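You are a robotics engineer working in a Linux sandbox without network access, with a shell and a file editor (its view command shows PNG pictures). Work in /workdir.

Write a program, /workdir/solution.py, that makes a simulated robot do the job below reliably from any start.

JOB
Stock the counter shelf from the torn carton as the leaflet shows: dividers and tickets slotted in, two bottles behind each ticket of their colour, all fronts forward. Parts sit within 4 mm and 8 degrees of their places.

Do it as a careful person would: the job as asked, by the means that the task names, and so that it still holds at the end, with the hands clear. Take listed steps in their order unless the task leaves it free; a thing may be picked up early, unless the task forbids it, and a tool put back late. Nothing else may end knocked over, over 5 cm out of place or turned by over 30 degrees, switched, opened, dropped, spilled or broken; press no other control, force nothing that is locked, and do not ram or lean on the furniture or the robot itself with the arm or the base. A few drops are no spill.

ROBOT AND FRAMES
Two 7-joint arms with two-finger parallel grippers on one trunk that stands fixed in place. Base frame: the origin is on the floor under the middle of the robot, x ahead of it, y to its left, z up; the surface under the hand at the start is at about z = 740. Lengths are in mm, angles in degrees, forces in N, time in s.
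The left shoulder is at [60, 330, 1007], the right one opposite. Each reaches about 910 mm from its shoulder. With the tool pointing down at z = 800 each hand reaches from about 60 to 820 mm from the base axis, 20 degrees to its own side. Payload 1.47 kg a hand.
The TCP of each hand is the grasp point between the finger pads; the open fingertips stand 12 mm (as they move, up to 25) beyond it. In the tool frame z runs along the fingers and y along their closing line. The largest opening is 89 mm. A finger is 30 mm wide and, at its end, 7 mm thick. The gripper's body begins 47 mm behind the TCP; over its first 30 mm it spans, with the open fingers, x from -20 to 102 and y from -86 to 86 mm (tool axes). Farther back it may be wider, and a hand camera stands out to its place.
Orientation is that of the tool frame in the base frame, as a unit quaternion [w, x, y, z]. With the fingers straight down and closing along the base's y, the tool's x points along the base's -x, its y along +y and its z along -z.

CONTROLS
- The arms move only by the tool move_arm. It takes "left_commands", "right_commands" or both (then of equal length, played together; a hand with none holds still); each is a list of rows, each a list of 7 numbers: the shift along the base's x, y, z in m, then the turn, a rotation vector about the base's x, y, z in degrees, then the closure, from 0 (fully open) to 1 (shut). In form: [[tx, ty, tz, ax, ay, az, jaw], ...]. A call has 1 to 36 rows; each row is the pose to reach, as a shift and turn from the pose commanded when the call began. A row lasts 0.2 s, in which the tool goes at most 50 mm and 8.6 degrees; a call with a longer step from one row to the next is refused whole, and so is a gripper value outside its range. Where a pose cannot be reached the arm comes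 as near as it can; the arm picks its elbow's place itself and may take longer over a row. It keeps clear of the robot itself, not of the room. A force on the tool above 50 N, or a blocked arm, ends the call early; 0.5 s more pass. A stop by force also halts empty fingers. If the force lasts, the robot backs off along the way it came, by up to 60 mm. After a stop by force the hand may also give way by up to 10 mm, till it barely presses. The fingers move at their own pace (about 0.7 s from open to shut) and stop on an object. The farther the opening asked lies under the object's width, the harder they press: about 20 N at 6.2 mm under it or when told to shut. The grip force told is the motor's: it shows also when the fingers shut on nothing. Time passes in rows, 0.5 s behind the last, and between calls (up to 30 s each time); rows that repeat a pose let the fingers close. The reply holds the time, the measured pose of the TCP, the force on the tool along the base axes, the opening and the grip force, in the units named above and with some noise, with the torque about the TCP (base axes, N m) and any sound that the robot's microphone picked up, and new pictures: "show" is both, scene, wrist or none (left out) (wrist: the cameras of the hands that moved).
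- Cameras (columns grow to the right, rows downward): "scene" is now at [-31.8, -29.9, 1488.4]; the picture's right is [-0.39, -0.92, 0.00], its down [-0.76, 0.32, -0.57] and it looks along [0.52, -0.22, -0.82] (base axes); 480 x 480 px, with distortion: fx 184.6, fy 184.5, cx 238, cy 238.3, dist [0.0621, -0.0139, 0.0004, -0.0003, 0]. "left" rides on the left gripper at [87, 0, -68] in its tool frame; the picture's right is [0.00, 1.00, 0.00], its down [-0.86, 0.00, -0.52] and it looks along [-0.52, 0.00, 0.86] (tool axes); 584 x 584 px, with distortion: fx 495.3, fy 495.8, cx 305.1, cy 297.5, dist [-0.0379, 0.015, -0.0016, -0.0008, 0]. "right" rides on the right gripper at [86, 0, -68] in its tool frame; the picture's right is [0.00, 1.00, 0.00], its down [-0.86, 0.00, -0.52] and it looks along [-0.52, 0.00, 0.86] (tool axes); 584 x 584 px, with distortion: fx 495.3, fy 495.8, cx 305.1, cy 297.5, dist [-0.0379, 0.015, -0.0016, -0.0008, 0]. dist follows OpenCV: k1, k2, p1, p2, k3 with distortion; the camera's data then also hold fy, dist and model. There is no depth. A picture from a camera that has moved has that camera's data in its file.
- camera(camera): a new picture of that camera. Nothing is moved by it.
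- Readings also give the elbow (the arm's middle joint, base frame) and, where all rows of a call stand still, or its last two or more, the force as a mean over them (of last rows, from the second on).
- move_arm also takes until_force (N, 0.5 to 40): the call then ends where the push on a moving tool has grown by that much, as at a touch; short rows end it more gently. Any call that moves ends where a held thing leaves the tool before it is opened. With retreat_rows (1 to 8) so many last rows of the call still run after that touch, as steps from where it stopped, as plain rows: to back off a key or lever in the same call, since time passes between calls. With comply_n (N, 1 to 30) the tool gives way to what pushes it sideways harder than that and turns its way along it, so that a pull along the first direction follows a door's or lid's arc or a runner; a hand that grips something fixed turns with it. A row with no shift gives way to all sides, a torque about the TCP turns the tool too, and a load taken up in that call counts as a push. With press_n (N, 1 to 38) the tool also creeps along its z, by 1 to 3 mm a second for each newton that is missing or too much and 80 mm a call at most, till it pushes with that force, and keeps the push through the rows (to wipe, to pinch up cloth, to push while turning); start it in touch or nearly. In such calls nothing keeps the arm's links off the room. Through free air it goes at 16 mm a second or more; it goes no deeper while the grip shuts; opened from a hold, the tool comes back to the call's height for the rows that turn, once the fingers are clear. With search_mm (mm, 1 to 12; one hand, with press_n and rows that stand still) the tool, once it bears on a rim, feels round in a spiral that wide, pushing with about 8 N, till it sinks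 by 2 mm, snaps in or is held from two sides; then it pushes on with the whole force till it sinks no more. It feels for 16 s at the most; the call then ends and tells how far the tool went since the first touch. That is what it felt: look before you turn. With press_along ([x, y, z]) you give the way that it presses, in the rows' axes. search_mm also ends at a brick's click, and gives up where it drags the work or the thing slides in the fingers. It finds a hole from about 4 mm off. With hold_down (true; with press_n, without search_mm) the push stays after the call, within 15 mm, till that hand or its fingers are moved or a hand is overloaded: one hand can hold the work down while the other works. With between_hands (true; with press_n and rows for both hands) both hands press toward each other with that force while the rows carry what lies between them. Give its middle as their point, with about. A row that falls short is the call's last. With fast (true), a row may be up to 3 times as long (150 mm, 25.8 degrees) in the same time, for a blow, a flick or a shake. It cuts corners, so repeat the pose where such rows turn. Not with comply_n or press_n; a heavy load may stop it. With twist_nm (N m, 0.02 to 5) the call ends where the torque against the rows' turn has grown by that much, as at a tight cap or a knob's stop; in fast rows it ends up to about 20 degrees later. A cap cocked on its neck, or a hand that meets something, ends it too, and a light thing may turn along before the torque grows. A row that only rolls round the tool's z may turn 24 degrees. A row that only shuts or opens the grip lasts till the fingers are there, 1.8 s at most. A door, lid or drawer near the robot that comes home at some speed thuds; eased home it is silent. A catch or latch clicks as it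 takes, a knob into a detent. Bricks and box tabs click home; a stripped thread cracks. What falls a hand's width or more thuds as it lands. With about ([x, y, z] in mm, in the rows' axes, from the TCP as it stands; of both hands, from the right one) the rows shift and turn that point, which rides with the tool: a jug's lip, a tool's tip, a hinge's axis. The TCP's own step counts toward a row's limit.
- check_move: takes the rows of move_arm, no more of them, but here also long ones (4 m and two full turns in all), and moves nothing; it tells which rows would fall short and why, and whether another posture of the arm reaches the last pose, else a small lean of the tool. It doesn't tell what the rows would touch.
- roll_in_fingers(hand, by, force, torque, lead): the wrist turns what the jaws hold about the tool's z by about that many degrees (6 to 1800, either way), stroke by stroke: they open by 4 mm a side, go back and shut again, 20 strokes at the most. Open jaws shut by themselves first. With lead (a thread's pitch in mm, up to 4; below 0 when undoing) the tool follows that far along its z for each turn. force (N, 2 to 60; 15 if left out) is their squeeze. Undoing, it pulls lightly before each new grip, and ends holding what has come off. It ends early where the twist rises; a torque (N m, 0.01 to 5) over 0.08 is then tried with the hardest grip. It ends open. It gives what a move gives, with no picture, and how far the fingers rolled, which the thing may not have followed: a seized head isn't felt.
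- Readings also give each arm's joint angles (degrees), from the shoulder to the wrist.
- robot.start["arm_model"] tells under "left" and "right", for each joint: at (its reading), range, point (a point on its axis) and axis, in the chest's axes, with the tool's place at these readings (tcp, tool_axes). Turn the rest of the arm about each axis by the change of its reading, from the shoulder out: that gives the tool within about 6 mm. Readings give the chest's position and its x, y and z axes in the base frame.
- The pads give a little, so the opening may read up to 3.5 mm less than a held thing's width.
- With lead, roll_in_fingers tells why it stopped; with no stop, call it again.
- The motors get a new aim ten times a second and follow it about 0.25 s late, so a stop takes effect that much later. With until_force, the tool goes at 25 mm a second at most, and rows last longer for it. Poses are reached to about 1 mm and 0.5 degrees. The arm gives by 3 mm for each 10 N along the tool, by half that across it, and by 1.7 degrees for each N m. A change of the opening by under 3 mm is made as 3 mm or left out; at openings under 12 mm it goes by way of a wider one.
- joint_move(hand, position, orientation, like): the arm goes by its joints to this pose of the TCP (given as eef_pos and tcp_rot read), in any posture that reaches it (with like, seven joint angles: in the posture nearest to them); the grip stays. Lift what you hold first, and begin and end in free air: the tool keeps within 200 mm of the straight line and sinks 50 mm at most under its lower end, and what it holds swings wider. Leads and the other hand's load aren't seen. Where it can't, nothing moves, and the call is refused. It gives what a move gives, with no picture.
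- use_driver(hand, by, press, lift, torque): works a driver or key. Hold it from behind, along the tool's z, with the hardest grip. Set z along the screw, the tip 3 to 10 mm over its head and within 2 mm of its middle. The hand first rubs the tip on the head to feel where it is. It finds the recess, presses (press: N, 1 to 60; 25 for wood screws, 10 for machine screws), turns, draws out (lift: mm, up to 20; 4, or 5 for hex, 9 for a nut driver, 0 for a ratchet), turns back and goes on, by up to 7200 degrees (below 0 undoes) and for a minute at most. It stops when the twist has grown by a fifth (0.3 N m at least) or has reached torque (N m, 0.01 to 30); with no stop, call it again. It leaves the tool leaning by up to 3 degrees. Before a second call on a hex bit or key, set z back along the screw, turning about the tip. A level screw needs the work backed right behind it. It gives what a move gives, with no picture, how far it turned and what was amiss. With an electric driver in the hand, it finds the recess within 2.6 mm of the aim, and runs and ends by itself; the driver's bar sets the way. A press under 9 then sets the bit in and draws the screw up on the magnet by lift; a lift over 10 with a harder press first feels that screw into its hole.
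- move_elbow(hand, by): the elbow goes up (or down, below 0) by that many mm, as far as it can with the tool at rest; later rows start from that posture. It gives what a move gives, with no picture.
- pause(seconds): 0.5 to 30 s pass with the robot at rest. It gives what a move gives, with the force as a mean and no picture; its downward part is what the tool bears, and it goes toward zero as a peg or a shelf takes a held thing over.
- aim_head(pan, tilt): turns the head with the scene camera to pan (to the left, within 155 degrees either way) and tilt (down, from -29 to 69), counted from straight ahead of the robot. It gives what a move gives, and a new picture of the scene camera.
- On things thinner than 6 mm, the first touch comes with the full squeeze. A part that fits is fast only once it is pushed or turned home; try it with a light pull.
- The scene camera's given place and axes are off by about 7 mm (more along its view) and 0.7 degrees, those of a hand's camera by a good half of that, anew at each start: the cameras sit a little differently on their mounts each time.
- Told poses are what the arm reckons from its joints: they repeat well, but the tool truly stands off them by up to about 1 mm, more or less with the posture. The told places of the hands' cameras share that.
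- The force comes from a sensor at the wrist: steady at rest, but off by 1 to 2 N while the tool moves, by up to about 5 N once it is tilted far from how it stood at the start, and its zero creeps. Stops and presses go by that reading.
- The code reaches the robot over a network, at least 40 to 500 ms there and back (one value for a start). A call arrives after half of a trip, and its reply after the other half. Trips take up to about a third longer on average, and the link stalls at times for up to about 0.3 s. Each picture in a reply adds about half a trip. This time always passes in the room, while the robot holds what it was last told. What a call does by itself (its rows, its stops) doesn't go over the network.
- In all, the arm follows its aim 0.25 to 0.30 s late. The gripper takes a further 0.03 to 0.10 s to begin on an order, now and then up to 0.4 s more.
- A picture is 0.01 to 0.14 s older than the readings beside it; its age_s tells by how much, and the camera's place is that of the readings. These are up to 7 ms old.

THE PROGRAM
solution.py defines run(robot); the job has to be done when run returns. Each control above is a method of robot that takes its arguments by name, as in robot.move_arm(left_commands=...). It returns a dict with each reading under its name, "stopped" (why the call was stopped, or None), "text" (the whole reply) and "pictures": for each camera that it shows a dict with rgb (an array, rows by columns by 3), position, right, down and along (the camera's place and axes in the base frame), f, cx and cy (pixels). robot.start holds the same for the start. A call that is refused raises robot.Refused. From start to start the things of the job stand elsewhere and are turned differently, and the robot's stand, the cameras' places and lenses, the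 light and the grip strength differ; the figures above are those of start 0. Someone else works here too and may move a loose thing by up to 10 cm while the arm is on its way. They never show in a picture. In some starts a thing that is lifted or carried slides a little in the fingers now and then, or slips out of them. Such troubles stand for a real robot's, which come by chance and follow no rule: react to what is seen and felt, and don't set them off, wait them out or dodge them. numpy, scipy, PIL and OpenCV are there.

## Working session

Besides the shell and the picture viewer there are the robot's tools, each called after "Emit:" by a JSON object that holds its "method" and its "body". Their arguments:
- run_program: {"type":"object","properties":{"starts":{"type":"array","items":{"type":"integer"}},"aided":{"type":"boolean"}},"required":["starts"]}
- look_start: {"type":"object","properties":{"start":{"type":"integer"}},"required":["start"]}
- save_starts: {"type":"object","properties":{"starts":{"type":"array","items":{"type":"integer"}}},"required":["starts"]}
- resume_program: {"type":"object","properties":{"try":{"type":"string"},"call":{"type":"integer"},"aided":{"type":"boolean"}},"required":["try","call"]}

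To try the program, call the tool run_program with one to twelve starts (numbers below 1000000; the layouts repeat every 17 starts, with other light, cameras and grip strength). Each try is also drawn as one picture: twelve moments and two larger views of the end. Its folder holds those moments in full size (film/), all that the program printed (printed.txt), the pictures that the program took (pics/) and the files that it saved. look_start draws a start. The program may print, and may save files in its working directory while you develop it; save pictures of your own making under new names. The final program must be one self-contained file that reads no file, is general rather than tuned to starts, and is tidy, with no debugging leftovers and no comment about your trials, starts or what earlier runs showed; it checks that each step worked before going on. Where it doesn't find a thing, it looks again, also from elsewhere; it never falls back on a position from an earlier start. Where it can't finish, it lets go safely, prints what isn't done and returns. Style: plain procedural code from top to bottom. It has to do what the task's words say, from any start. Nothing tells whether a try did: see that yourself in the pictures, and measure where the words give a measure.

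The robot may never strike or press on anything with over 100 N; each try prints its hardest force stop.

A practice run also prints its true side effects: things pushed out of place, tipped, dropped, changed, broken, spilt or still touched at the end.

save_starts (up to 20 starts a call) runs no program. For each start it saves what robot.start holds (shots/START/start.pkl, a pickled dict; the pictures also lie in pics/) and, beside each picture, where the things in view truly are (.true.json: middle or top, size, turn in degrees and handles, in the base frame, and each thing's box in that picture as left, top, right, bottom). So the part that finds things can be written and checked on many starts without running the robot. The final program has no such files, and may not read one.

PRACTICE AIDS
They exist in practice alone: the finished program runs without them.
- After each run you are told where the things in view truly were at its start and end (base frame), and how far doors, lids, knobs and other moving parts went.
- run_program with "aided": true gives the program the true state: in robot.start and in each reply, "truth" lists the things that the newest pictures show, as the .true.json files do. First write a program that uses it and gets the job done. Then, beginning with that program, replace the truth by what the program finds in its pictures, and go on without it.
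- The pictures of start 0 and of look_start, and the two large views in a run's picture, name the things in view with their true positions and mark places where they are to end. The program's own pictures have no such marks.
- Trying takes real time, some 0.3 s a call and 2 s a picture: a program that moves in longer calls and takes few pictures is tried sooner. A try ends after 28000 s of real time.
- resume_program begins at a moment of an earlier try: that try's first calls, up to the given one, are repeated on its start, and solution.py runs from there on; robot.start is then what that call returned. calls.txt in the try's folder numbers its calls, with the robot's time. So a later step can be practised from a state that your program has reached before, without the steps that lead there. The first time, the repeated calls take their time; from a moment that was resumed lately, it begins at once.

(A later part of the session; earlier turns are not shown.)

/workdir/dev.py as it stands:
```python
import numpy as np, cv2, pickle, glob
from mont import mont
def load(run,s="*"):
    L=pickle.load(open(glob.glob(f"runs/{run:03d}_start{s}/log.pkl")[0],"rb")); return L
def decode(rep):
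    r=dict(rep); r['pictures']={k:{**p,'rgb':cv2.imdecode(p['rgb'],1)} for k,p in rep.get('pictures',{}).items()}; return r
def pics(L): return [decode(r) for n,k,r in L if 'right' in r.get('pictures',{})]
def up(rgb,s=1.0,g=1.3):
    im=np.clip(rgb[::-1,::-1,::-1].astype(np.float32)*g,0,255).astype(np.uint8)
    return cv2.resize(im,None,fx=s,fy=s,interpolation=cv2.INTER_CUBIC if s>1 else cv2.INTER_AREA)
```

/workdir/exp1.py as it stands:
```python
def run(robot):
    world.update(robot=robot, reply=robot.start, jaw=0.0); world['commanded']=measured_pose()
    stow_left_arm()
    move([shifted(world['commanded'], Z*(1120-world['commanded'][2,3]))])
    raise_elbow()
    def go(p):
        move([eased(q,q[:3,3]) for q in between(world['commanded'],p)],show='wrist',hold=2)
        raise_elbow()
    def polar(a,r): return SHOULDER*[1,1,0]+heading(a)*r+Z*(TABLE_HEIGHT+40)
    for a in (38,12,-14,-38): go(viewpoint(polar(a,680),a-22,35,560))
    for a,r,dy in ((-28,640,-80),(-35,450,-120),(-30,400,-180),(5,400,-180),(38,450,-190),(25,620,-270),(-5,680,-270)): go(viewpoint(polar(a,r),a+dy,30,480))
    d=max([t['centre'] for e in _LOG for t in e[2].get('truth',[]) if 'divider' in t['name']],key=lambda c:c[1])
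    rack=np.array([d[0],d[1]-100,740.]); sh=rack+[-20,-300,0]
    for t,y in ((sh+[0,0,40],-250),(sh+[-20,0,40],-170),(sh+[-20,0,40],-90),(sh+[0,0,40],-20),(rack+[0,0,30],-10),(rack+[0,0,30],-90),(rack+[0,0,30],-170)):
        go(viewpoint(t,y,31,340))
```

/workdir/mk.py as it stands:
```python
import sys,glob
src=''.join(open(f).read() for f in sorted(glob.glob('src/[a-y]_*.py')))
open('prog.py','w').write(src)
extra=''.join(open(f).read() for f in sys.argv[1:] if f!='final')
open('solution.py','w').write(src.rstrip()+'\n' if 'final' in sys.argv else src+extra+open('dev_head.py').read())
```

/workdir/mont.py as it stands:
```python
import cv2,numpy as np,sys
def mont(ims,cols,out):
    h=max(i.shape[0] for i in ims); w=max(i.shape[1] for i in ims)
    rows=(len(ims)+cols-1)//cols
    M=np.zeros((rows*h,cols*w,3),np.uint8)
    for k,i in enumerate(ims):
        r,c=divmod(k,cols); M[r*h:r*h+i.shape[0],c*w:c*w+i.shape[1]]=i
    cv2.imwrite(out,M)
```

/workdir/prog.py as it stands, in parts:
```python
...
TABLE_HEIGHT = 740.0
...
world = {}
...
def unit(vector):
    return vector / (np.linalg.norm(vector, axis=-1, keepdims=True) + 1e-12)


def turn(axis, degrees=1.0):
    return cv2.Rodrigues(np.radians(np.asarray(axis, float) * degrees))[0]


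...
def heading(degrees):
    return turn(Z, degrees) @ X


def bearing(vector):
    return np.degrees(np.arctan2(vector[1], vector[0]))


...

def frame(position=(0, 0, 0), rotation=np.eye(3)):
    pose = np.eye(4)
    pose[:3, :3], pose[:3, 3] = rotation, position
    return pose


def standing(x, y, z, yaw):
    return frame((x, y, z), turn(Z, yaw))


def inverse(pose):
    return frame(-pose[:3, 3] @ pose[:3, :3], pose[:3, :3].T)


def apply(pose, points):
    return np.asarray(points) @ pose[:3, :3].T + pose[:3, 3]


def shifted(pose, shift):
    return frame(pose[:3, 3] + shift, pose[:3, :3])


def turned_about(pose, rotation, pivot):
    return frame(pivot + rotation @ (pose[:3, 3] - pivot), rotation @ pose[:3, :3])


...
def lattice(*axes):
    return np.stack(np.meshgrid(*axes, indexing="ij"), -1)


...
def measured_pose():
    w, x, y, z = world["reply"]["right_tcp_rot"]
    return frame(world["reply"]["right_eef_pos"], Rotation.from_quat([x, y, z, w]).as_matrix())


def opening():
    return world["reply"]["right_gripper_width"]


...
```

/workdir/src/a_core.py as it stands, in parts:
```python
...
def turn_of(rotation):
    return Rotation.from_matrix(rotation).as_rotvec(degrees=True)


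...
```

View /workdir/v/a.png

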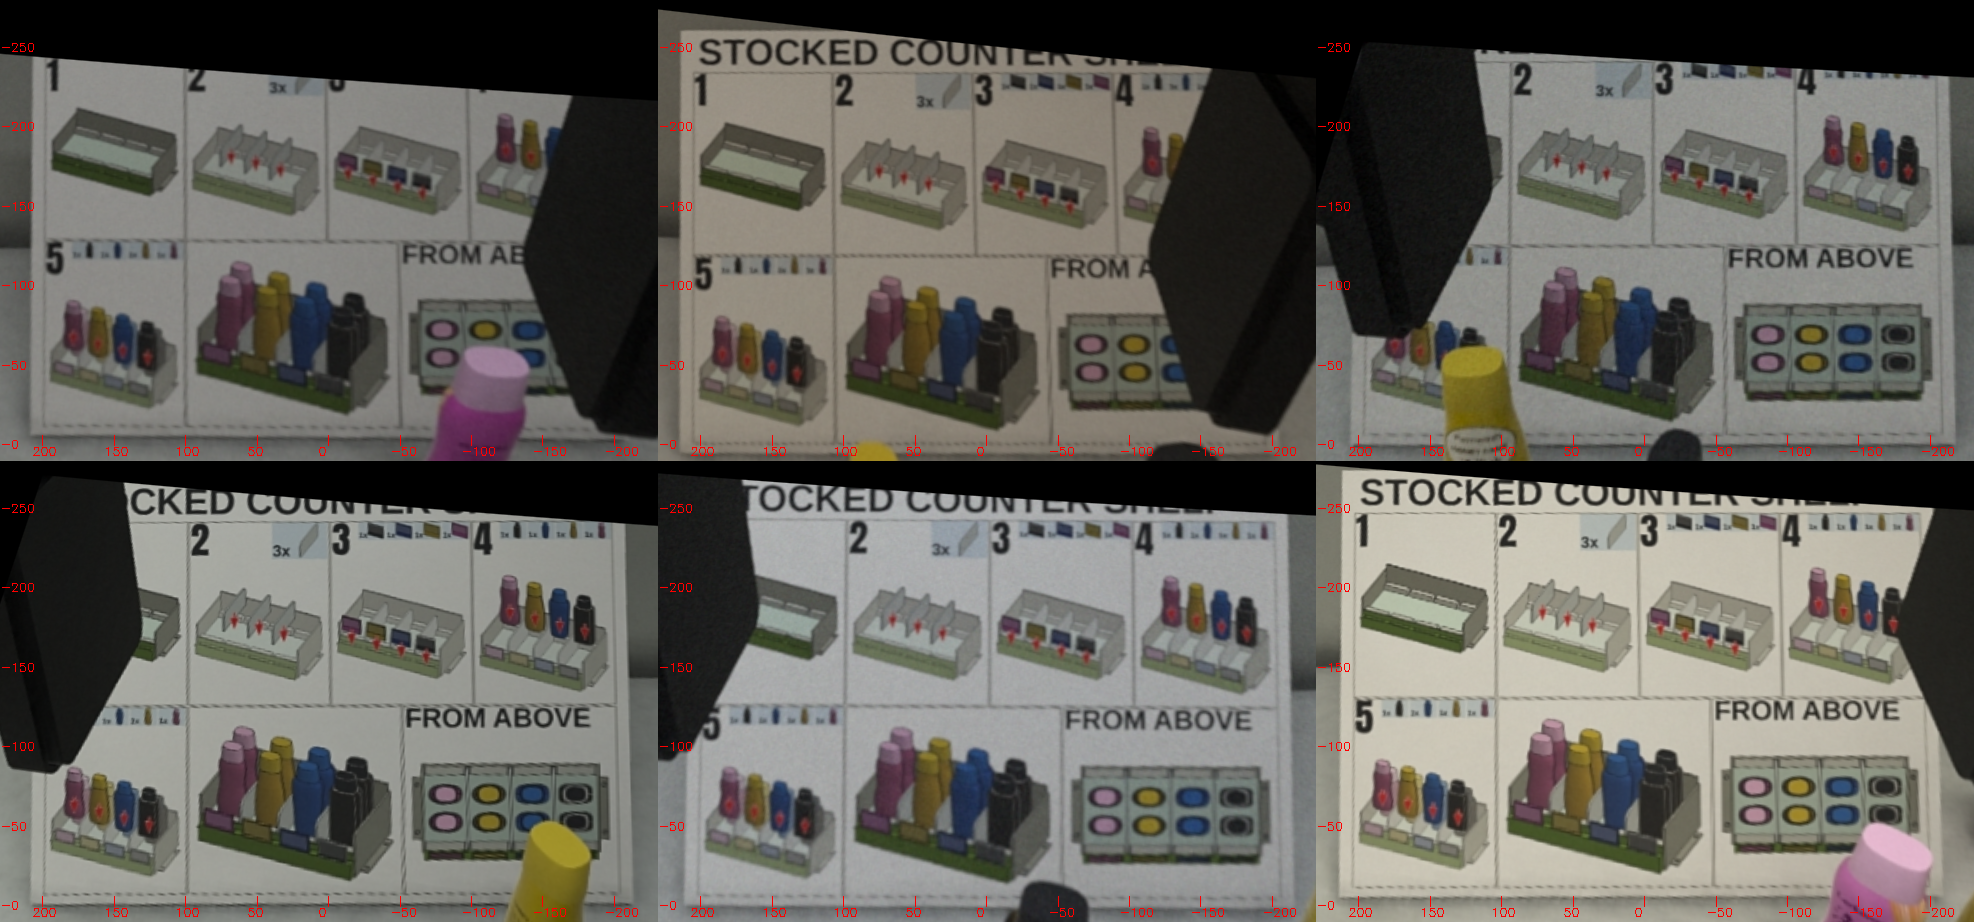

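```bash
cd /workdir && cat > src/b_shapes.py <<'E'

# ------------------------------------------------------------------ shapes
# Boxes are kept as rows: three axes, the middle, the half sizes. The fixtures' x runs away
# from the robot. A part stands on its origin, with x along its width and its front toward -y.

def blocks(*extents):
    """Boxes from their extents (x from, x to, y from, y to, z from, z to)."""
    ends = np.array(extents, float).reshape(-1, 3, 2)
    return np.concatenate([np.tile(np.eye(3), (len(ends), 1, 1)), ends.mean(2)[:, None], abs(np.diff(ends))[:, None, :, 0] / 2], 1)


def placed(boxes, pose):
    moved = boxes.copy()
    moved[:, :4] = boxes[:, :4] @ pose[:3, :3].T
    moved[:, 3] += pose[:3, 3]
    return moved


def grown(boxes, margin):
    bigger = boxes.copy()
    bigger[:, 4] += margin
    return bigger


def corners(boxes):
    signs = np.array(list(itertools.product((-1, 1), repeat=3)))
    return boxes[:, 3:4] + (signs * boxes[:, 4:5]) @ boxes[:, :3]


def rim(x, y, half_x, half_y, z):
    points = [(x + i * half_x, y + j * half_y, z) for i, j in ((-1, -1), (1, -1), (1, 1), (-1, 1))]
    return list(zip(points, points[1:] + points[:1]))


def dotted(lines, spacing=5.0):
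    """Points along the lines, and the direction at each."""
    points, directions = [], []
    for start, end in np.array(lines, float):
        count = max(2, int(np.linalg.norm(end - start) / spacing))
        points += list(np.linspace(start, end, count + 2)[1:-1])
        directions += [unit(end - start)] * count
    return np.array(points), np.array(directions)


LANES = {"pink": 105.0, "yellow": 35.0, "blue": -35.0, "black": -105.0}
DIVIDER_SLOTS = (-70.0, 0.0, 70.0)
BOTTLE_ROWS = (22.5, -22.5)
SHELF_FLOOR = 30.0
TICKET_SLOT = (-76.5, 19.5)
TICKET_SOCKETS = [(x, -72.0) for x in (-75.0, -25.0, 25.0, 75.0)]
DIVIDER_SOCKETS = [(0.0, y) for y in (16.0, 58.0, 100.0)]
RACK_FLOOR = 8.0


def shelf_shape():
    boxes = [(-67.5, 67.5, -140, 140, 0, 30), (-70.4, -67.5, -140, 140, 0, 46), (-82.5, -67.5, -140, 140, 0, 32),
             (67.5, 70.4, -140, 140, 0, 99.5)]
    lines = [((x, -140, z), (x, 140, z)) for x, z in ((-67.5, 46), (-70.4, 46), (-82.5, 32), (-82.5, 0), (67.5, 99.5), (67.5, 46))]
    for side in (-1, 1):
        inner, outer = side * 140, side * 143.8
        boxes.append((-70.2, 70.2, inner, outer, 0, 85))
        lines += [((-82.5, inner, 0), (-82.5, inner, 32)), ((-82.5, inner, 32), (-70.4, inner, 32)),
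                  ((-70.2, inner, 85), (67.5, inner, 85)), ((-70.2, outer, 85), (67.5, outer, 85)),
                  ((-70.2, outer, 85), (-70.2, outer, 0)), ((-53.5, inner, 30), (53.5, inner, 30))]
        for y in LANES.values():
            low, high = (y + way * (35 if abs(y + way * 35) > 100 else 29.6) for way in (-1, 1))
            boxes.append((side * 53.5, side * 67.5, low, high, 0, 46))
            lines += [((side * 53.5, low, z), (side * 53.5, high, z)) for z in (30, 46)]
        for y, way in itertools.product(DIVIDER_SLOTS, (-1, 1)):
            lines += [((side * 53.5, y + way * 5.4, 46), (side * 67.5, y + way * 5.4, 46)),
                      ((side * 53.5, y + way * 2.5, 30), (side * 53.5, y + way * 2.5, 41))]
    for y in LANES.values():
        lines += rim(-77.3, y, 3.2, 28.5, 32)
    return dict(boxes=blocks(*boxes), edges=dotted(lines))


def rack_shape():
    boxes, lines = [(-100, 100, -125, 125, 0, 8)], rim(0, 0, 99.9, 124.7, 8)
    for sockets, half_x, half_y in ((TICKET_SOCKETS, 7.6, 32), (DIVIDER_SOCKETS, 72.6, 7.7)):
        for x, y in sockets:
            boxes.append((x - half_x, x + half_x, y - half_y, y + half_y, 0, 20))
            lines += rim(x, y, half_x, half_y, 8) + rim(x, y, half_x, half_y, 20) + rim(x, y, half_x - 3.1, half_y - 3.1, 20)
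    return dict(boxes=blocks(*boxes), edges=dotted(lines))


def ring_shape(heights, half_widths, half_depths, squareness, boxes):
    """A part as a stack of rounded rectangles, closed below and above."""
    angles = np.arange(40) * np.pi / 20
    power = np.pad(np.broadcast_to(squareness, len(heights)), 1, "edge")[:, None]
    radius = (abs(np.cos(angles)) ** power + abs(np.sin(angles)) ** power) ** (-1 / power)
    mesh = np.stack([np.r_[0.01, half_widths, 0.01][:, None] * radius * np.cos(angles),
                     np.r_[0.01, half_depths, 0.01][:, None] * radius * np.sin(angles),
                     np.pad(heights, 1, "edge")[:, None] + 0 * radius], -1)
    beside = np.roll(mesh, -1, 1)
    return dict(mesh=mesh, boxes=blocks(*boxes), height=heights[-1],
                normals=unit(np.cross(beside[1:] - mesh[:-1], mesh[1:] - beside[:-1])),
                middles=(mesh[1:] + mesh[:-1] + beside[1:] + beside[:-1]) / 4)


def bottle_shape(half_widths, squareness):
    heights = [0, 2.6, 8, 21, 36, 52, 67, 83, 95, 101.5, 106, 109, 109.01, 135]
    half_depths = [13.4, 14.9, 15.1, 15.2, 15.3, 15.3, 15.3, 15.3, 15.0, 14.8, 14.3, 13.9, 13.5, 12.2]
    return ring_shape(heights, half_widths + [19.4, 17.0], half_depths, [squareness] * 12 + [2.6, 2.6],
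                      [(-26.5, 26.5, -15.5, 15.5, 0, 109), (-19, 19, -13.2, 13.2, 109, 135)])


SHAPES = {
    "shelf": shelf_shape(),
    "rack": rack_shape(),
    "carton": dict(boxes=blocks((-125, 125, -142, 142, 0, 5), (-125, -119, -142, 142, 0, 85), (119, 125, -142, 142, 0, 85),
                                (-125, 125, -142, -136, 0, 85), (-125, 125, 136, 142, 0, 85))),
    "leaflet": dict(boxes=placed(blocks((0, 60, -212, 212, 0, 300)), frame(rotation=turn(Y, 27)))),
    "divider": ring_shape([0, 14, 28, 43, 49, 53.6, 56.9, 58], [66.5] * 4 + [65.3, 62.1, 57.2, 51.5], [2] * 8, 60,
                          [(-66.5, 66.5, -2, 2, 0, 58)]),
    "ticket": ring_shape([0, 14, 29, 43], [26] * 4, [2] * 4, 60, [(-26, 26, -2, 2, 0, 43)]),
    "pink": bottle_shape([22.3, 23.7, 25.2, 26.2, 24.4, 21.9, 21.6, 23.0, 23.8, 22.7, 21.4, 20.2], 2.4),
    "yellow": bottle_shape([20.5, 23.5, 24.6, 26.0, 26.4, 25.6, 24.3, 21.7, 19.7, 19.4, 19.4, 19.4], 2.2),
    "blue": bottle_shape([18.8, 20.0, 20.5, 21.7, 22.8, 24.0, 25.3, 26.4, 26.6, 26.4, 24.3, 20.0], 3.1),
    "black": bottle_shape([24.5, 26.0, 26.4, 26.6, 26.7, 26.7, 26.7, 26.7, 26.7, 26.7, 25.8, 23.4], 4.3),
}


def new_thing(kind, pose, colour=None):
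    return dict(kind=kind, colour=colour, pose=pose, shape=SHAPES[colour if kind == "bottle" else kind])


def boxes_of(things):
    return np.concatenate([placed(thing["shape"]["boxes"], thing["pose"]) for thing in things] + [np.zeros((0, 5, 3))])


def middle_of(part):
    return apply(part["pose"], Z * part["shape"]["height"] / 2)


def others(*excluded):
    """Every thing whose place is known, but for the given ones."""
    return [thing for thing in world["things"] if thing["pose"] is not None and not any(thing is other for other in excluded)]


def fingertip(width):
    return 25 - 0.93 * (55 - np.sqrt(55 ** 2 - (width / 2 - 8) ** 2))


def finger_boxes(width):
    """Both fingers and their linkage, in the tool frame."""
    tip, extents = fingertip(width), []
    for half_x, inner, outer, back, front in ((10, 0, 7, 11, 0), (15, 0, 13.5, 44, 11), (10, 2, 21, 53, 44),
                                              (10, 2, 35, 61, 53), (10, 2, 51, 100, 61)):
        outer = min(width / 2 + outer, 87)
        extents += [(-half_x, half_x, side * (width / 2 + inner), side * outer, tip - back, tip - front) for side in (-1, 1)]
    return blocks(*extents)


PALM_BOXES = blocks((-20, 20, -53, 53, -77, -47), (-38, 38, -53, 53, -150, -77), (20, 102, -25, 25, -125, -52), (-46, 46, -46, 46, -290, -150))

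E
cat > src/c_pictures.py <<'E'

# ------------------------------------------------------------------ pictures

CUES = {  # hue, saturation and brightness, the last as a share of the picture's grey
    "black": ((0, 360), (0.0, 0.30), (0.0, 0.42)),
    "pink": ((285, 338), (0.11, 1), (0.3, 9)),
    "yellow": ((43, 60), (0.45, 1), (0.35, 9)),
    "blue": ((192, 245), (0.33, 1), (0.2, 9)),
    "green": ((68, 115), (0.35, 1), (0.2, 9)),
    "glass": ((145, 188), (0.06, 0.22), (0.5, 9)),
    "card": ((15, 41), (0.3, 1), (0.1, 0.72)),
    "wood": ((20, 41), (0.24, 1), (0.72, 9)),
    "grey": ((0, 360), (0.0, 0.06), (0.42, 9)),
}
CUE = {name: number for number, name in enumerate(CUES, 1)}
UNSEEN = 255


def camera_of(view):
    return view["told"] @ world["mount"]


def project(view, points):
    camera, picture = camera_of(view), view["lens"]
    local = (points - camera[:3, 3]) @ camera[:3, :3]
    x, y = (local[..., axis] / np.maximum(local[..., 2], 1.0) for axis in (0, 1))
    k1, k2, p1, p2 = picture["dist"][:4]
    square = np.minimum(x * x + y * y, 1.5)
    scale = 1 + k1 * square + k2 * square ** 2 + 2 * (p1 * y + p2 * x).clip(-0.1, 0.1)
    return np.stack([picture["f"] * (x * scale + p2 * square) + picture["cx"], picture["fy"] * (y * scale + p1 * square) + picture["cy"]], -1)


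def view_from(reply):
    """The wrist picture of a reply, with its colour cast taken out and each pixel given a cue."""
    picture = reply["pictures"]["right"]
    rgb = cv2.GaussianBlur(picture["rgb"].astype(np.float32), (0, 0), 0.8) + 1
    sample = rgb[::5, ::5].reshape(-1, 3)
    level = sample.mean(1)
    greyish = (np.ptp(sample, axis=1) < 0.25 * level) & (level > 0.5 * np.percentile(level, 80))
    greyish |= not greyish.any()
    world["casts"].append(np.median(sample[greyish] / level[greyish, None], 0))
    rgb /= (np.median(world["casts"], 0) * np.percentile(level[greyish], 60)).astype(np.float32)
    hsv = cv2.cvtColor(cv2.GaussianBlur(rgb, (0, 0), 0.8), cv2.COLOR_RGB2HSV)
    cues = np.zeros(rgb.shape[:2], np.uint8)
    for name, limits in CUES.items():
        cues[cv2.inRange(hsv, *map(tuple, np.array(limits, float).T.tolist())) > 0] = CUE[name]
    axes = Rotation.from_matrix(np.array([picture["right"], picture["down"], picture["along"]], float).T).as_matrix()
    view = dict(told=frame(picture["position"], axes), lens={key: picture[key] for key in ("f", "fy", "cx", "cy", "dist")},
                rgb=rgb, tones=np.sqrt(rgb + 0.05), cues=cues)
    fingers = placed(grown(finger_boxes(reply["right_gripper_width"]), 2.5), measured_pose())
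    for outline in project(view, corners(fingers)):
        cv2.fillConvexPoly(cues, cv2.convexHull(outline.clip(-5000, 5000).astype(np.int32)), UNSEEN)
    cues[:3], cues[-3:], cues[:, :3], cues[:, -3:] = (UNSEEN,) * 4
    return view


def cues_at(view, points):
    pixels = np.round(project(view, points)).clip(0, len(view["cues"]) - 1).astype(int)
    return view["cues"][pixels[..., 1], pixels[..., 0]]


def sampled(image, pixels):
    return cv2.remap(image, pixels.astype(np.float32), None, cv2.INTER_LINEAR, borderMode=cv2.BORDER_REPLICATE)


def screened(view, points, boxes):
    """Which points have one of the boxes between them and the camera."""
    eye = camera_of(view)[:3, 3]
    if not len(points):
        return np.zeros(0, bool)
    middle = points.mean(0)
    along = np.clip((boxes[:, 3] - eye) @ (middle - eye) / np.sum((middle - eye) ** 2), 0, 1)
    aside = np.linalg.norm(eye + along[:, None] * (middle - eye) - boxes[:, 3], axis=1)
    boxes = boxes[aside < np.linalg.norm(boxes[:, 4], axis=1) + np.linalg.norm(points - middle, axis=1).max()]
    start = np.einsum("bij,bj->bi", boxes[:, :3], eye - boxes[:, 3])
    way = ((points - eye) @ boxes[:, :3].reshape(-1, 3).T).reshape(len(points), -1, 3) + 1e-9
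    low, high = (-boxes[:, 4] - start) / way, (boxes[:, 4] - start) / way
    enter, leave = np.minimum(low, high).max(2), np.maximum(low, high).min(2)
    return ((enter < leave) & (enter < 1) & (leave > 0)).any(1)


def in_sight(view, points, thing):
    """Which points on the thing the camera can see."""
    own = thing["shape"]["boxes"].copy()
    own[:, 4] = own[:, 4] * (0.7, 0.7, 0.97) if thing["kind"] == "bottle" else own[:, 4] - 0.7
    seen = cues_at(view, points) != UNSEEN
    seen[seen] = ~screened(view, points[seen], np.concatenate([placed(own, thing["pose"]), grown(boxes_of(others(thing)), -0.7)]))
    return seen


# ------------------------------------------------------------------ fitting shapes to edges

def outline_of(thing, view):
    """The points where the view should show an edge of the thing, and that edge's direction."""
    shape, pose = thing["shape"], thing["pose"]
    if "edges" in shape:
        points, directions = shape["edges"]
    else:
        mesh = shape["mesh"]
        facing = np.sum((apply(inverse(pose), camera_of(view)[:3, 3]) - shape["middles"]) * shape["normals"], -1) > 0
        crease = np.sum(shape["normals"][1:] * shape["normals"][:-1], -1) < 0.5
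        ring, around = np.nonzero((facing[1:] != facing[:-1]) | (crease & facing[1:]))
        starts, ends = mesh[ring + 1, around], mesh[ring + 1, (around + 1) % mesh.shape[1]]
        ring, around = np.nonzero(facing != np.roll(facing, 1, 1))
        upright = mesh[ring + 1, around, 2] - mesh[ring, around, 2] > 1
        starts, ends = np.r_[starts, mesh[ring, around][upright]], np.r_[ends, mesh[ring + 1, around][upright]]
        counts = np.round(np.linalg.norm(ends - starts, axis=1) / 2.6).astype(int)
        which = np.repeat(np.arange(len(counts)), counts)
        share = (np.arange(len(which)) - np.repeat(np.cumsum(counts) - counts, counts) + 0.5) / counts[which]
        points, directions = starts[which] + (ends - starts)[which] * share[:, None], unit(ends - starts)[which]
    points, directions = apply(pose, points), directions @ pose[:3, :3].T
    seen = in_sight(view, points, thing)
    return points[seen], directions[seen]


def find_edges(thing, view, reach, slide=0):
    """Look across the expected outline for edges, after sliding it as a whole to where it fits best.

    Returns the outline's points, their normals in the picture, and how far along these the edge is (NaN for none).
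    """
    points, directions = outline_of(thing, view)
    if len(points) < 20:
        return points[:0], np.zeros((0, 2)), np.zeros(0)
    pixels = project(view, points)
    along = unit(project(view, points + directions) - pixels)
    normals = along[:, ::-1] * (-1, 1)
    span = int(reach + 1.5 * slide) + 2
    steps = np.arange(-span, span + 0.1, 0.5)
    across = pixels[:, None] + steps[:, None] * normals[:, None]
    profile = sum(sampled(view["tones"], across + offset * along[:, None]) for offset in (-1.5, 0, 1.5)) / 3
    slope = np.linalg.norm(np.roll(profile, -1, 1) - np.roll(profile, 1, 1), axis=2)
    slope[:, [0, -1]] = 0
    rows, expected = np.arange(len(points)), np.zeros(len(points))
    if slide:
        offsets = lattice(*[np.arange(-slide, slide + 1)] * 2).reshape(-1, 2) @ normals.T
        strength = ndimage.gaussian_filter1d(slope / (slope + 0.06), 1.5, axis=1)
        expected = offsets[strength[rows, np.round(2 * (offsets + span)).astype(int)].sum(1).argmax()]
    peaks = (slope >= np.roll(slope, -1, 1)) & (slope > np.roll(slope, 1, 1)) & (slope > 0.014)
    away = (steps - expected[:, None]) / reach
    merit = peaks * np.sqrt(slope) * np.exp(-away ** 2) * (abs(away) <= 1)
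    best = merit.argmax(1).clip(1, len(steps) - 2)
    before, at, after = (slope[rows, best + k] for k in (-1, 0, 1))
    offset = steps[best] + 0.25 * (before - after) / np.minimum(before - 2 * at + after, -1e-6)
    return points, normals, np.where(merit.max(1) > 0, offset, np.nan)


FREE = (30, 30, 30, 30, 30, 30)
LEVEL = (30, 30, 0.5, 0.01, 0.01, 30)


def fit(things, views, stages, slack=LEVEL, calibrate=False):
    """Move the things until their outlines lie on the edges in the views.

    A stage is the reach and slide of one search for edges. The slack says how readily a thing
    shifts and turns along each base axis. With calibrate, the camera's seat on the hand is fitted too.
    """
    count = 6 * len(things)
    stiffness = 1 / np.r_[np.tile(slack, len(things)), np.repeat((3, 0.4) if calibrate else (1e-4, 1e-4), 3), np.full(3 * len(views), 0.25)] ** 2
    total = np.zeros(len(stiffness))
    for reach, slide in stages:
        slopes, misses = [], []
        for (i, thing), (j, view) in itertools.product(enumerate(things), enumerate(views)):
            points, normals, offsets = find_edges(thing, view, reach, slide)
            points, normals, offsets = (array[np.isfinite(offsets)] for array in (points, normals, offsets))
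            camera = camera_of(view)
            push = np.einsum("nkd,nd->nk", project(view, points[:, None] + np.eye(3)) - project(view, points)[:, None], normals)
            slope = np.zeros((len(points), len(total)))
            slope[:, 6 * i:6 * i + 6] = np.c_[push, np.radians(np.cross(points - pivot_of(thing), push))]
            slope[:, count:count + 6] = -np.c_[push @ camera[:3, :3], np.radians(np.cross(points - camera[:3, 3], push)) @ camera[:3, :3]]
            slope[:, count + 6 + 3 * j:count + 9 + 3 * j] = push
            slopes.append(slope)
            misses.append(offsets)
        slopes, misses = np.concatenate(slopes), np.concatenate(misses)
        change = np.zeros(len(total))
        for scale in np.geomspace(reach + slide, max(0.6, reach / 4), 5):
            weights = 0.3 / (1 + ((slopes @ change - misses) / scale) ** 2)
            change = np.linalg.solve((slopes.T * weights) @ slopes + np.diag(stiffness), (slopes.T * weights) @ misses - stiffness * total)
        total[:count + 6] += change[:count + 6]
        for thing, step in zip(things, change[:count].reshape(-1, 6)):
            thing["pose"] = shifted(turned_about(thing["pose"], turn(step[3:]), pivot_of(thing)), step[:3])
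        world["mount"] = world["mount"] @ frame(change[count:count + 3], turn(change[count + 3:count + 6]))


def pivot_of(thing):
    return middle_of(thing) if "height" in thing["shape"] else thing["pose"][:3, 3]


def edge_support(thing, views):
    """The share of the expected outline that the views show."""
    offsets = np.concatenate([find_edges(thing, view, 3)[2] for view in views])
    return np.sum(abs(offsets) < 1.5) / (len(offsets) + 10)

E
cat > src/d_fixtures.py <<'E'

# ------------------------------------------------------------------ finding the fixtures

AREA = ((220.0, 1000.0), (-930.0, 430.0))


def patch(cue, half_x, half_y, z):
    """Marks for a rectangle: its cue just inside the border, and not just outside."""
    inside, outside = (dotted(rim(0, 0, half_x + margin, half_y + margin, z), 30)[0] for margin in (-12, 14))
    return [(cue, point, 1 / len(inside)) for point in inside] + [(cue, point, -0.7 / len(outside)) for point in outside]


def drawing(y, z, spacing, drop):
    """Marks for a row of pink, yellow and blue bottles drawn on the leaflet."""
    return [(colour, (0.51 * (z - k * drop), y - k * spacing, z - k * drop), 1 / 12) for k, colour in enumerate(("pink", "yellow", "blue"))]


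MARKS = {
    "shelf": patch("glass", 53.5, 140, 30) + [("green", (-76, y, 32), 1 / 20) for y in np.linspace(-130, 130, 10)],
    "rack": patch("wood", 100, 125, 8),
    "carton": patch("card", 125, 142, 35),
    "leaflet": drawing(178, 68, 17, 4) + drawing(66, 84, 25, 8) + drawing(-82, 70, 30, 0) + drawing(-127, 187, 17.5, 4),
}


def share_of_cue(views, points, cue):
    """For each point, the share of the views that see the cue there."""
    seen = np.array([cues_at(view, points) for view in views])
    return (seen == CUE[cue]).sum(0) / ((seen != UNSEEN).sum(0) + 0.5)


def locate(kind, views, step=4.0):
    """Where on the table a fixture's marks agree best with the views, and how well."""
    xs, ys = (np.arange(low, high, step) for low, high in AREA)
    maps = {}
    for cue, point, _ in MARKS[kind]:
        if (cue, point[2]) not in maps:
            share = share_of_cue(views, lattice(xs, ys, [TABLE_HEIGHT + point[2]])[:, :, 0], cue)
            maps[cue, point[2]] = np.pad(ndimage.gaussian_filter(share, 1.0), 60).astype(np.float32)
    best = (-np.inf, None)
    for yaw in np.arange(-60, 60.1, 1.5):
        score = np.zeros((len(xs), len(ys)), np.float32)
        for cue, point, weight in MARKS[kind]:
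            i, j = np.round(turn(Z, yaw) @ point / step).astype(int)[:2] + 60
            score += weight * maps[cue, point[2]][i:i + len(xs), j:j + len(ys)]
        i, j = np.unravel_index(score.argmax(), score.shape)
        if score[i, j] > best[0]:
            best = (score[i, j], standing(xs[i], ys[j], TABLE_HEIGHT, yaw))
    return best

E
cat > off.py <<'E'
from dev import *
import importlib, prog, time
from prog import *
def views_of(L,idx=None):
    world.update(mount=np.eye(4),casts=[],things=[]); V=[]
    for i,(n,k,r) in enumerate(L):
        if 'right' in r.get('pictures',{}) and (idx is None or i in idx):
            world['reply']=r=decode(r); v=view_from(r); v['i']=i; v['truth']=r.get('truth',[]); V.append(v)
    return V
def truth_of(L): return list({tuple(t['centre']):t for n,k,r in L for t in r.get('truth',[])}.values())
def fixtures_true(T):
    d=max([t['centre'] for t in T if 'divider' in t['name']],key=lambda c:c[1]); rack=np.array([d[0],d[1]-100,740.]); return rack+[-20,-300,0],rack
def xyz(P): return np.round(np.r_[P[:3,3],bearing(P[:3,0])],1).tolist()
PAL=np.zeros((256,3),np.uint8); PAL[1:10]=[(0,0,0),(255,0,255),(255,255,0),(0,0,255),(0,200,0),(0,255,255),(110,60,0),(255,160,60),(200,200,200)]; PAL[0]=(120,120,120); PAL[255]=(90,0,0)
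def draw(v,things,s=1.0,g=150):
    im=up(v['rgb']*g,s,1)
    for t in things:
        p,n,o=find_edges(t,v,3)
        for u,k in zip((583.5-project(v,p))*s-.5,o): cv2.circle(im,tuple(np.round(u).astype(int).tolist()),0 if s<1.5 else 1,(0,255,0) if abs(k)<1.5 else (0,0,255),-1)
    return im
E
python3 mk.py exp1.py && cat > t1.py <<'E'
from off import *
for s in (2,6,7,9,12,16):
    L=load(9,s); V=views_of(L); T=truth_of(L); sh,rk=fixtures_true(T); t0=time.time()
    lf=[t for t in T if 'leaf' in t['name']][0]; ct=[t for t in T if 'carton' in t['name']][0]
    tr=dict(shelf=np.r_[sh,0],rack=np.r_[rk,0],carton=np.r_[ct['centre'][:2],740,ct['yaw']+90],leaflet=np.r_[np.r_[lf['centre'][:2],740]-heading(lf['yaw']+90)*96.5,lf['yaw']+90]); o=[]
    for k in MARKS:
        sc,P=locate(k,V[1:12]); o.append(f'{k} {sc:.2f} {np.round(xyz(P)-tr[k])[[0,1,3]].tolist()}')
    print(s,*o,round(time.time()-t0,1))
    if s==6: mont([up(PAL[v['cues']],.55,1) for v in V[1:13]],6,'v/a.png')
E
python3 t1.py
```

```text
2 shelf 1.10 [1.0, 2.0, 0.0] rack 0.54 [1.0, 2.0, -2.0] carton 0.51 [-3.0, -18.0, 0.0] leaflet 0.40 [6.0, 3.0, -2.0] 1.0
6 shelf 1.03 [3.0, 0.0, 0.0] rack 0.48 [-1.0, 4.0, 2.0] carton 0.63 [7.0, -5.0, 0.0] leaflet 0.44 [11.0, 1.0, 2.0] 0.9
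7 shelf 1.14 [1.0, -4.0, 0.0] rack 0.46 [1.0, 0.0, 0.0] carton 0.63 [2.0, -12.0, 0.0] leaflet 0.38 [12.0, -1.0, -3.0] 1.0
9 shelf 1.14 [1.0, -4.0, 0.0] rack 0.52 [1.0, 0.0, -3.0] carton 0.63 [5.0, 0.0, 0.0] leaflet 0.44 [8.0, 0.0, -2.0] 1.0
12 shelf 1.06 [-1.0, 4.0, 0.0] rack 0.51 [-1.0, 0.0, 0.0] carton 0.63 [-1.0, 0.0, 0.0] leaflet 0.40 [7.0, -0.0, -1.0] 1.0
16 shelf 1.01 [-1.0, -2.0, 0.0] rack 0.57 [-1.0, -2.0, 0.0] carton 0.55 [3.0, -2.0, 0.0] leaflet 0.40 [8.0, 6.0, -2.0] 1.0
```

View /workdir/v/a.png

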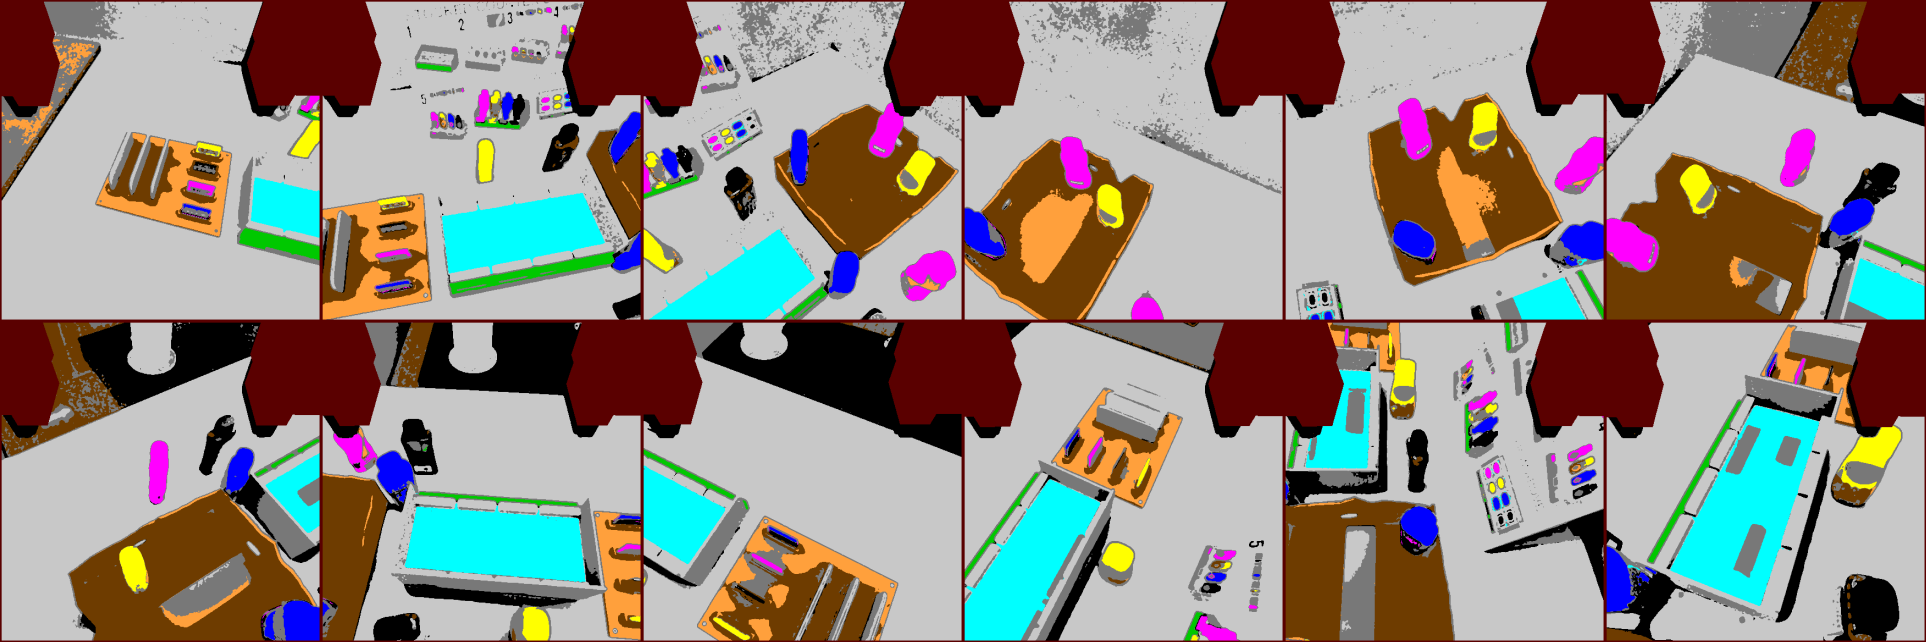

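```bash
cd /workdir && sed -i 's/finger_boxes(reply\["right_gripper_width"\]), 2.5)/finger_boxes(reply["right_gripper_width"]), 4.5)/' src/c_pictures.py && sed -i 's/((10, 0, 7, 11, 0), (15/((14, 0, 7, 11, 0), (15/' src/b_shapes.py && cat >> src/d_fixtures.py <<'E'

def socket_poses(kind):
    """Where plates of this kind stand in the rack."""
    sockets, yaw = (TICKET_SOCKETS, -90) if kind == "ticket" else (DIVIDER_SOCKETS, 0)
    return [world["rack"]["pose"] @ standing(x, y, RACK_FLOOR, yaw) for x, y in sockets]

E
python3 mk.py exp1.py && cat >> off.py <<'E'
def setup(V,survey,close):
    for k in MARKS: world[k]=new_thing(k,locate(k,survey)[1])
    world['things']=[world[k] for k in MARKS]
    plates=[new_thing(k,p) for k in ('ticket','divider') for p in socket_poses(k)]; world['things']+=plates
    for st in (((4,14),(4,8)),((3,4),(3,0),(2,0),(2,0))):
        fit([world['shelf'],world['rack']],close,st,calibrate=True)
        for p,q in zip(plates,socket_poses('ticket')+socket_poses('divider')): p['pose']=q
E
cat > t1.py <<'E'
from off import *
for s in (2,6,7,9,12,16):
    L=load(9,s); V=views_of(L); T=truth_of(L); sh,rk=fixtures_true(T); t0=time.time()
    setup(V,V[1:12],V[12:19]); M=world['mount']
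    print(s,np.round(xyz(world['shelf']['pose'])-np.r_[sh,0],1),np.round(xyz(world['rack']['pose'])-np.r_[rk,0],1),M[:3,3].round(1),turn_of(M[:3,:3]).round(2),[round(edge_support(world['shelf'],[v]),2).item() for v in V[12:16]],[round(edge_support(world['rack'],[v]),2).item() for v in V[16:19]],round(time.time()-t0,1))
    if s==6: mont([draw(v,[world['shelf'],world['rack']],1) for v in V[12:18]],3,'v/a.png')
E
python3 t1.py
```

```text
2 [-0.4  1.6  0.2  0. ] [-0.5  1.6  0.5  0.1] [-1.5  1.3 -6.6] [ 0.34  0.28 -0.29] [0.85, 0.88, 0.85, 0.94] [0.94, 0.85, 0.87] 1.3
6 [-0.1  1.   0.   0.1] [-0.5  0.8  0.   0.1] [-4.3  4.2 -7. ] [-0.33  0.13 -0.01] [0.83, 0.77, 0.83, 0.93] [0.91, 0.84, 0.88] 1.3
7 [-0.4 -1.3 -0.3 -0.1] [ 0.  -1.4 -0.2 -0. ] [3.4 0.9 1.6] [-0.12  0.12  0.17] [0.86, 0.85, 0.93, 0.88] [0.91, 0.83, 0.92] 1.3
9 [0.9 0.7 0.  0.1] [0.6 0.5 0.  0. ] [ 1.4  4.3 -0.7] [0.16 0.13 0.16] [0.9, 0.84, 0.9, 0.97] [0.94, 0.87, 0.88] 1.2
12 [-0.9  1.6 -0.1  0. ] [-1.   1.6  0.1  0. ] [4.6 4.7 4.4] [ 0.17 -0.04 -0.16] [0.79, 0.82, 0.91, 0.94] [0.91, 0.84, 0.86] 1.2
16 [-1.   0.5  0.2  0. ] [-1.1  0.4  0.2  0. ] [-0.3  0.7  2.6] [ 0.32 -0.26  0.08] [0.86, 0.85, 0.9, 0.95] [0.94, 0.88, 0.88] 1.2
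```

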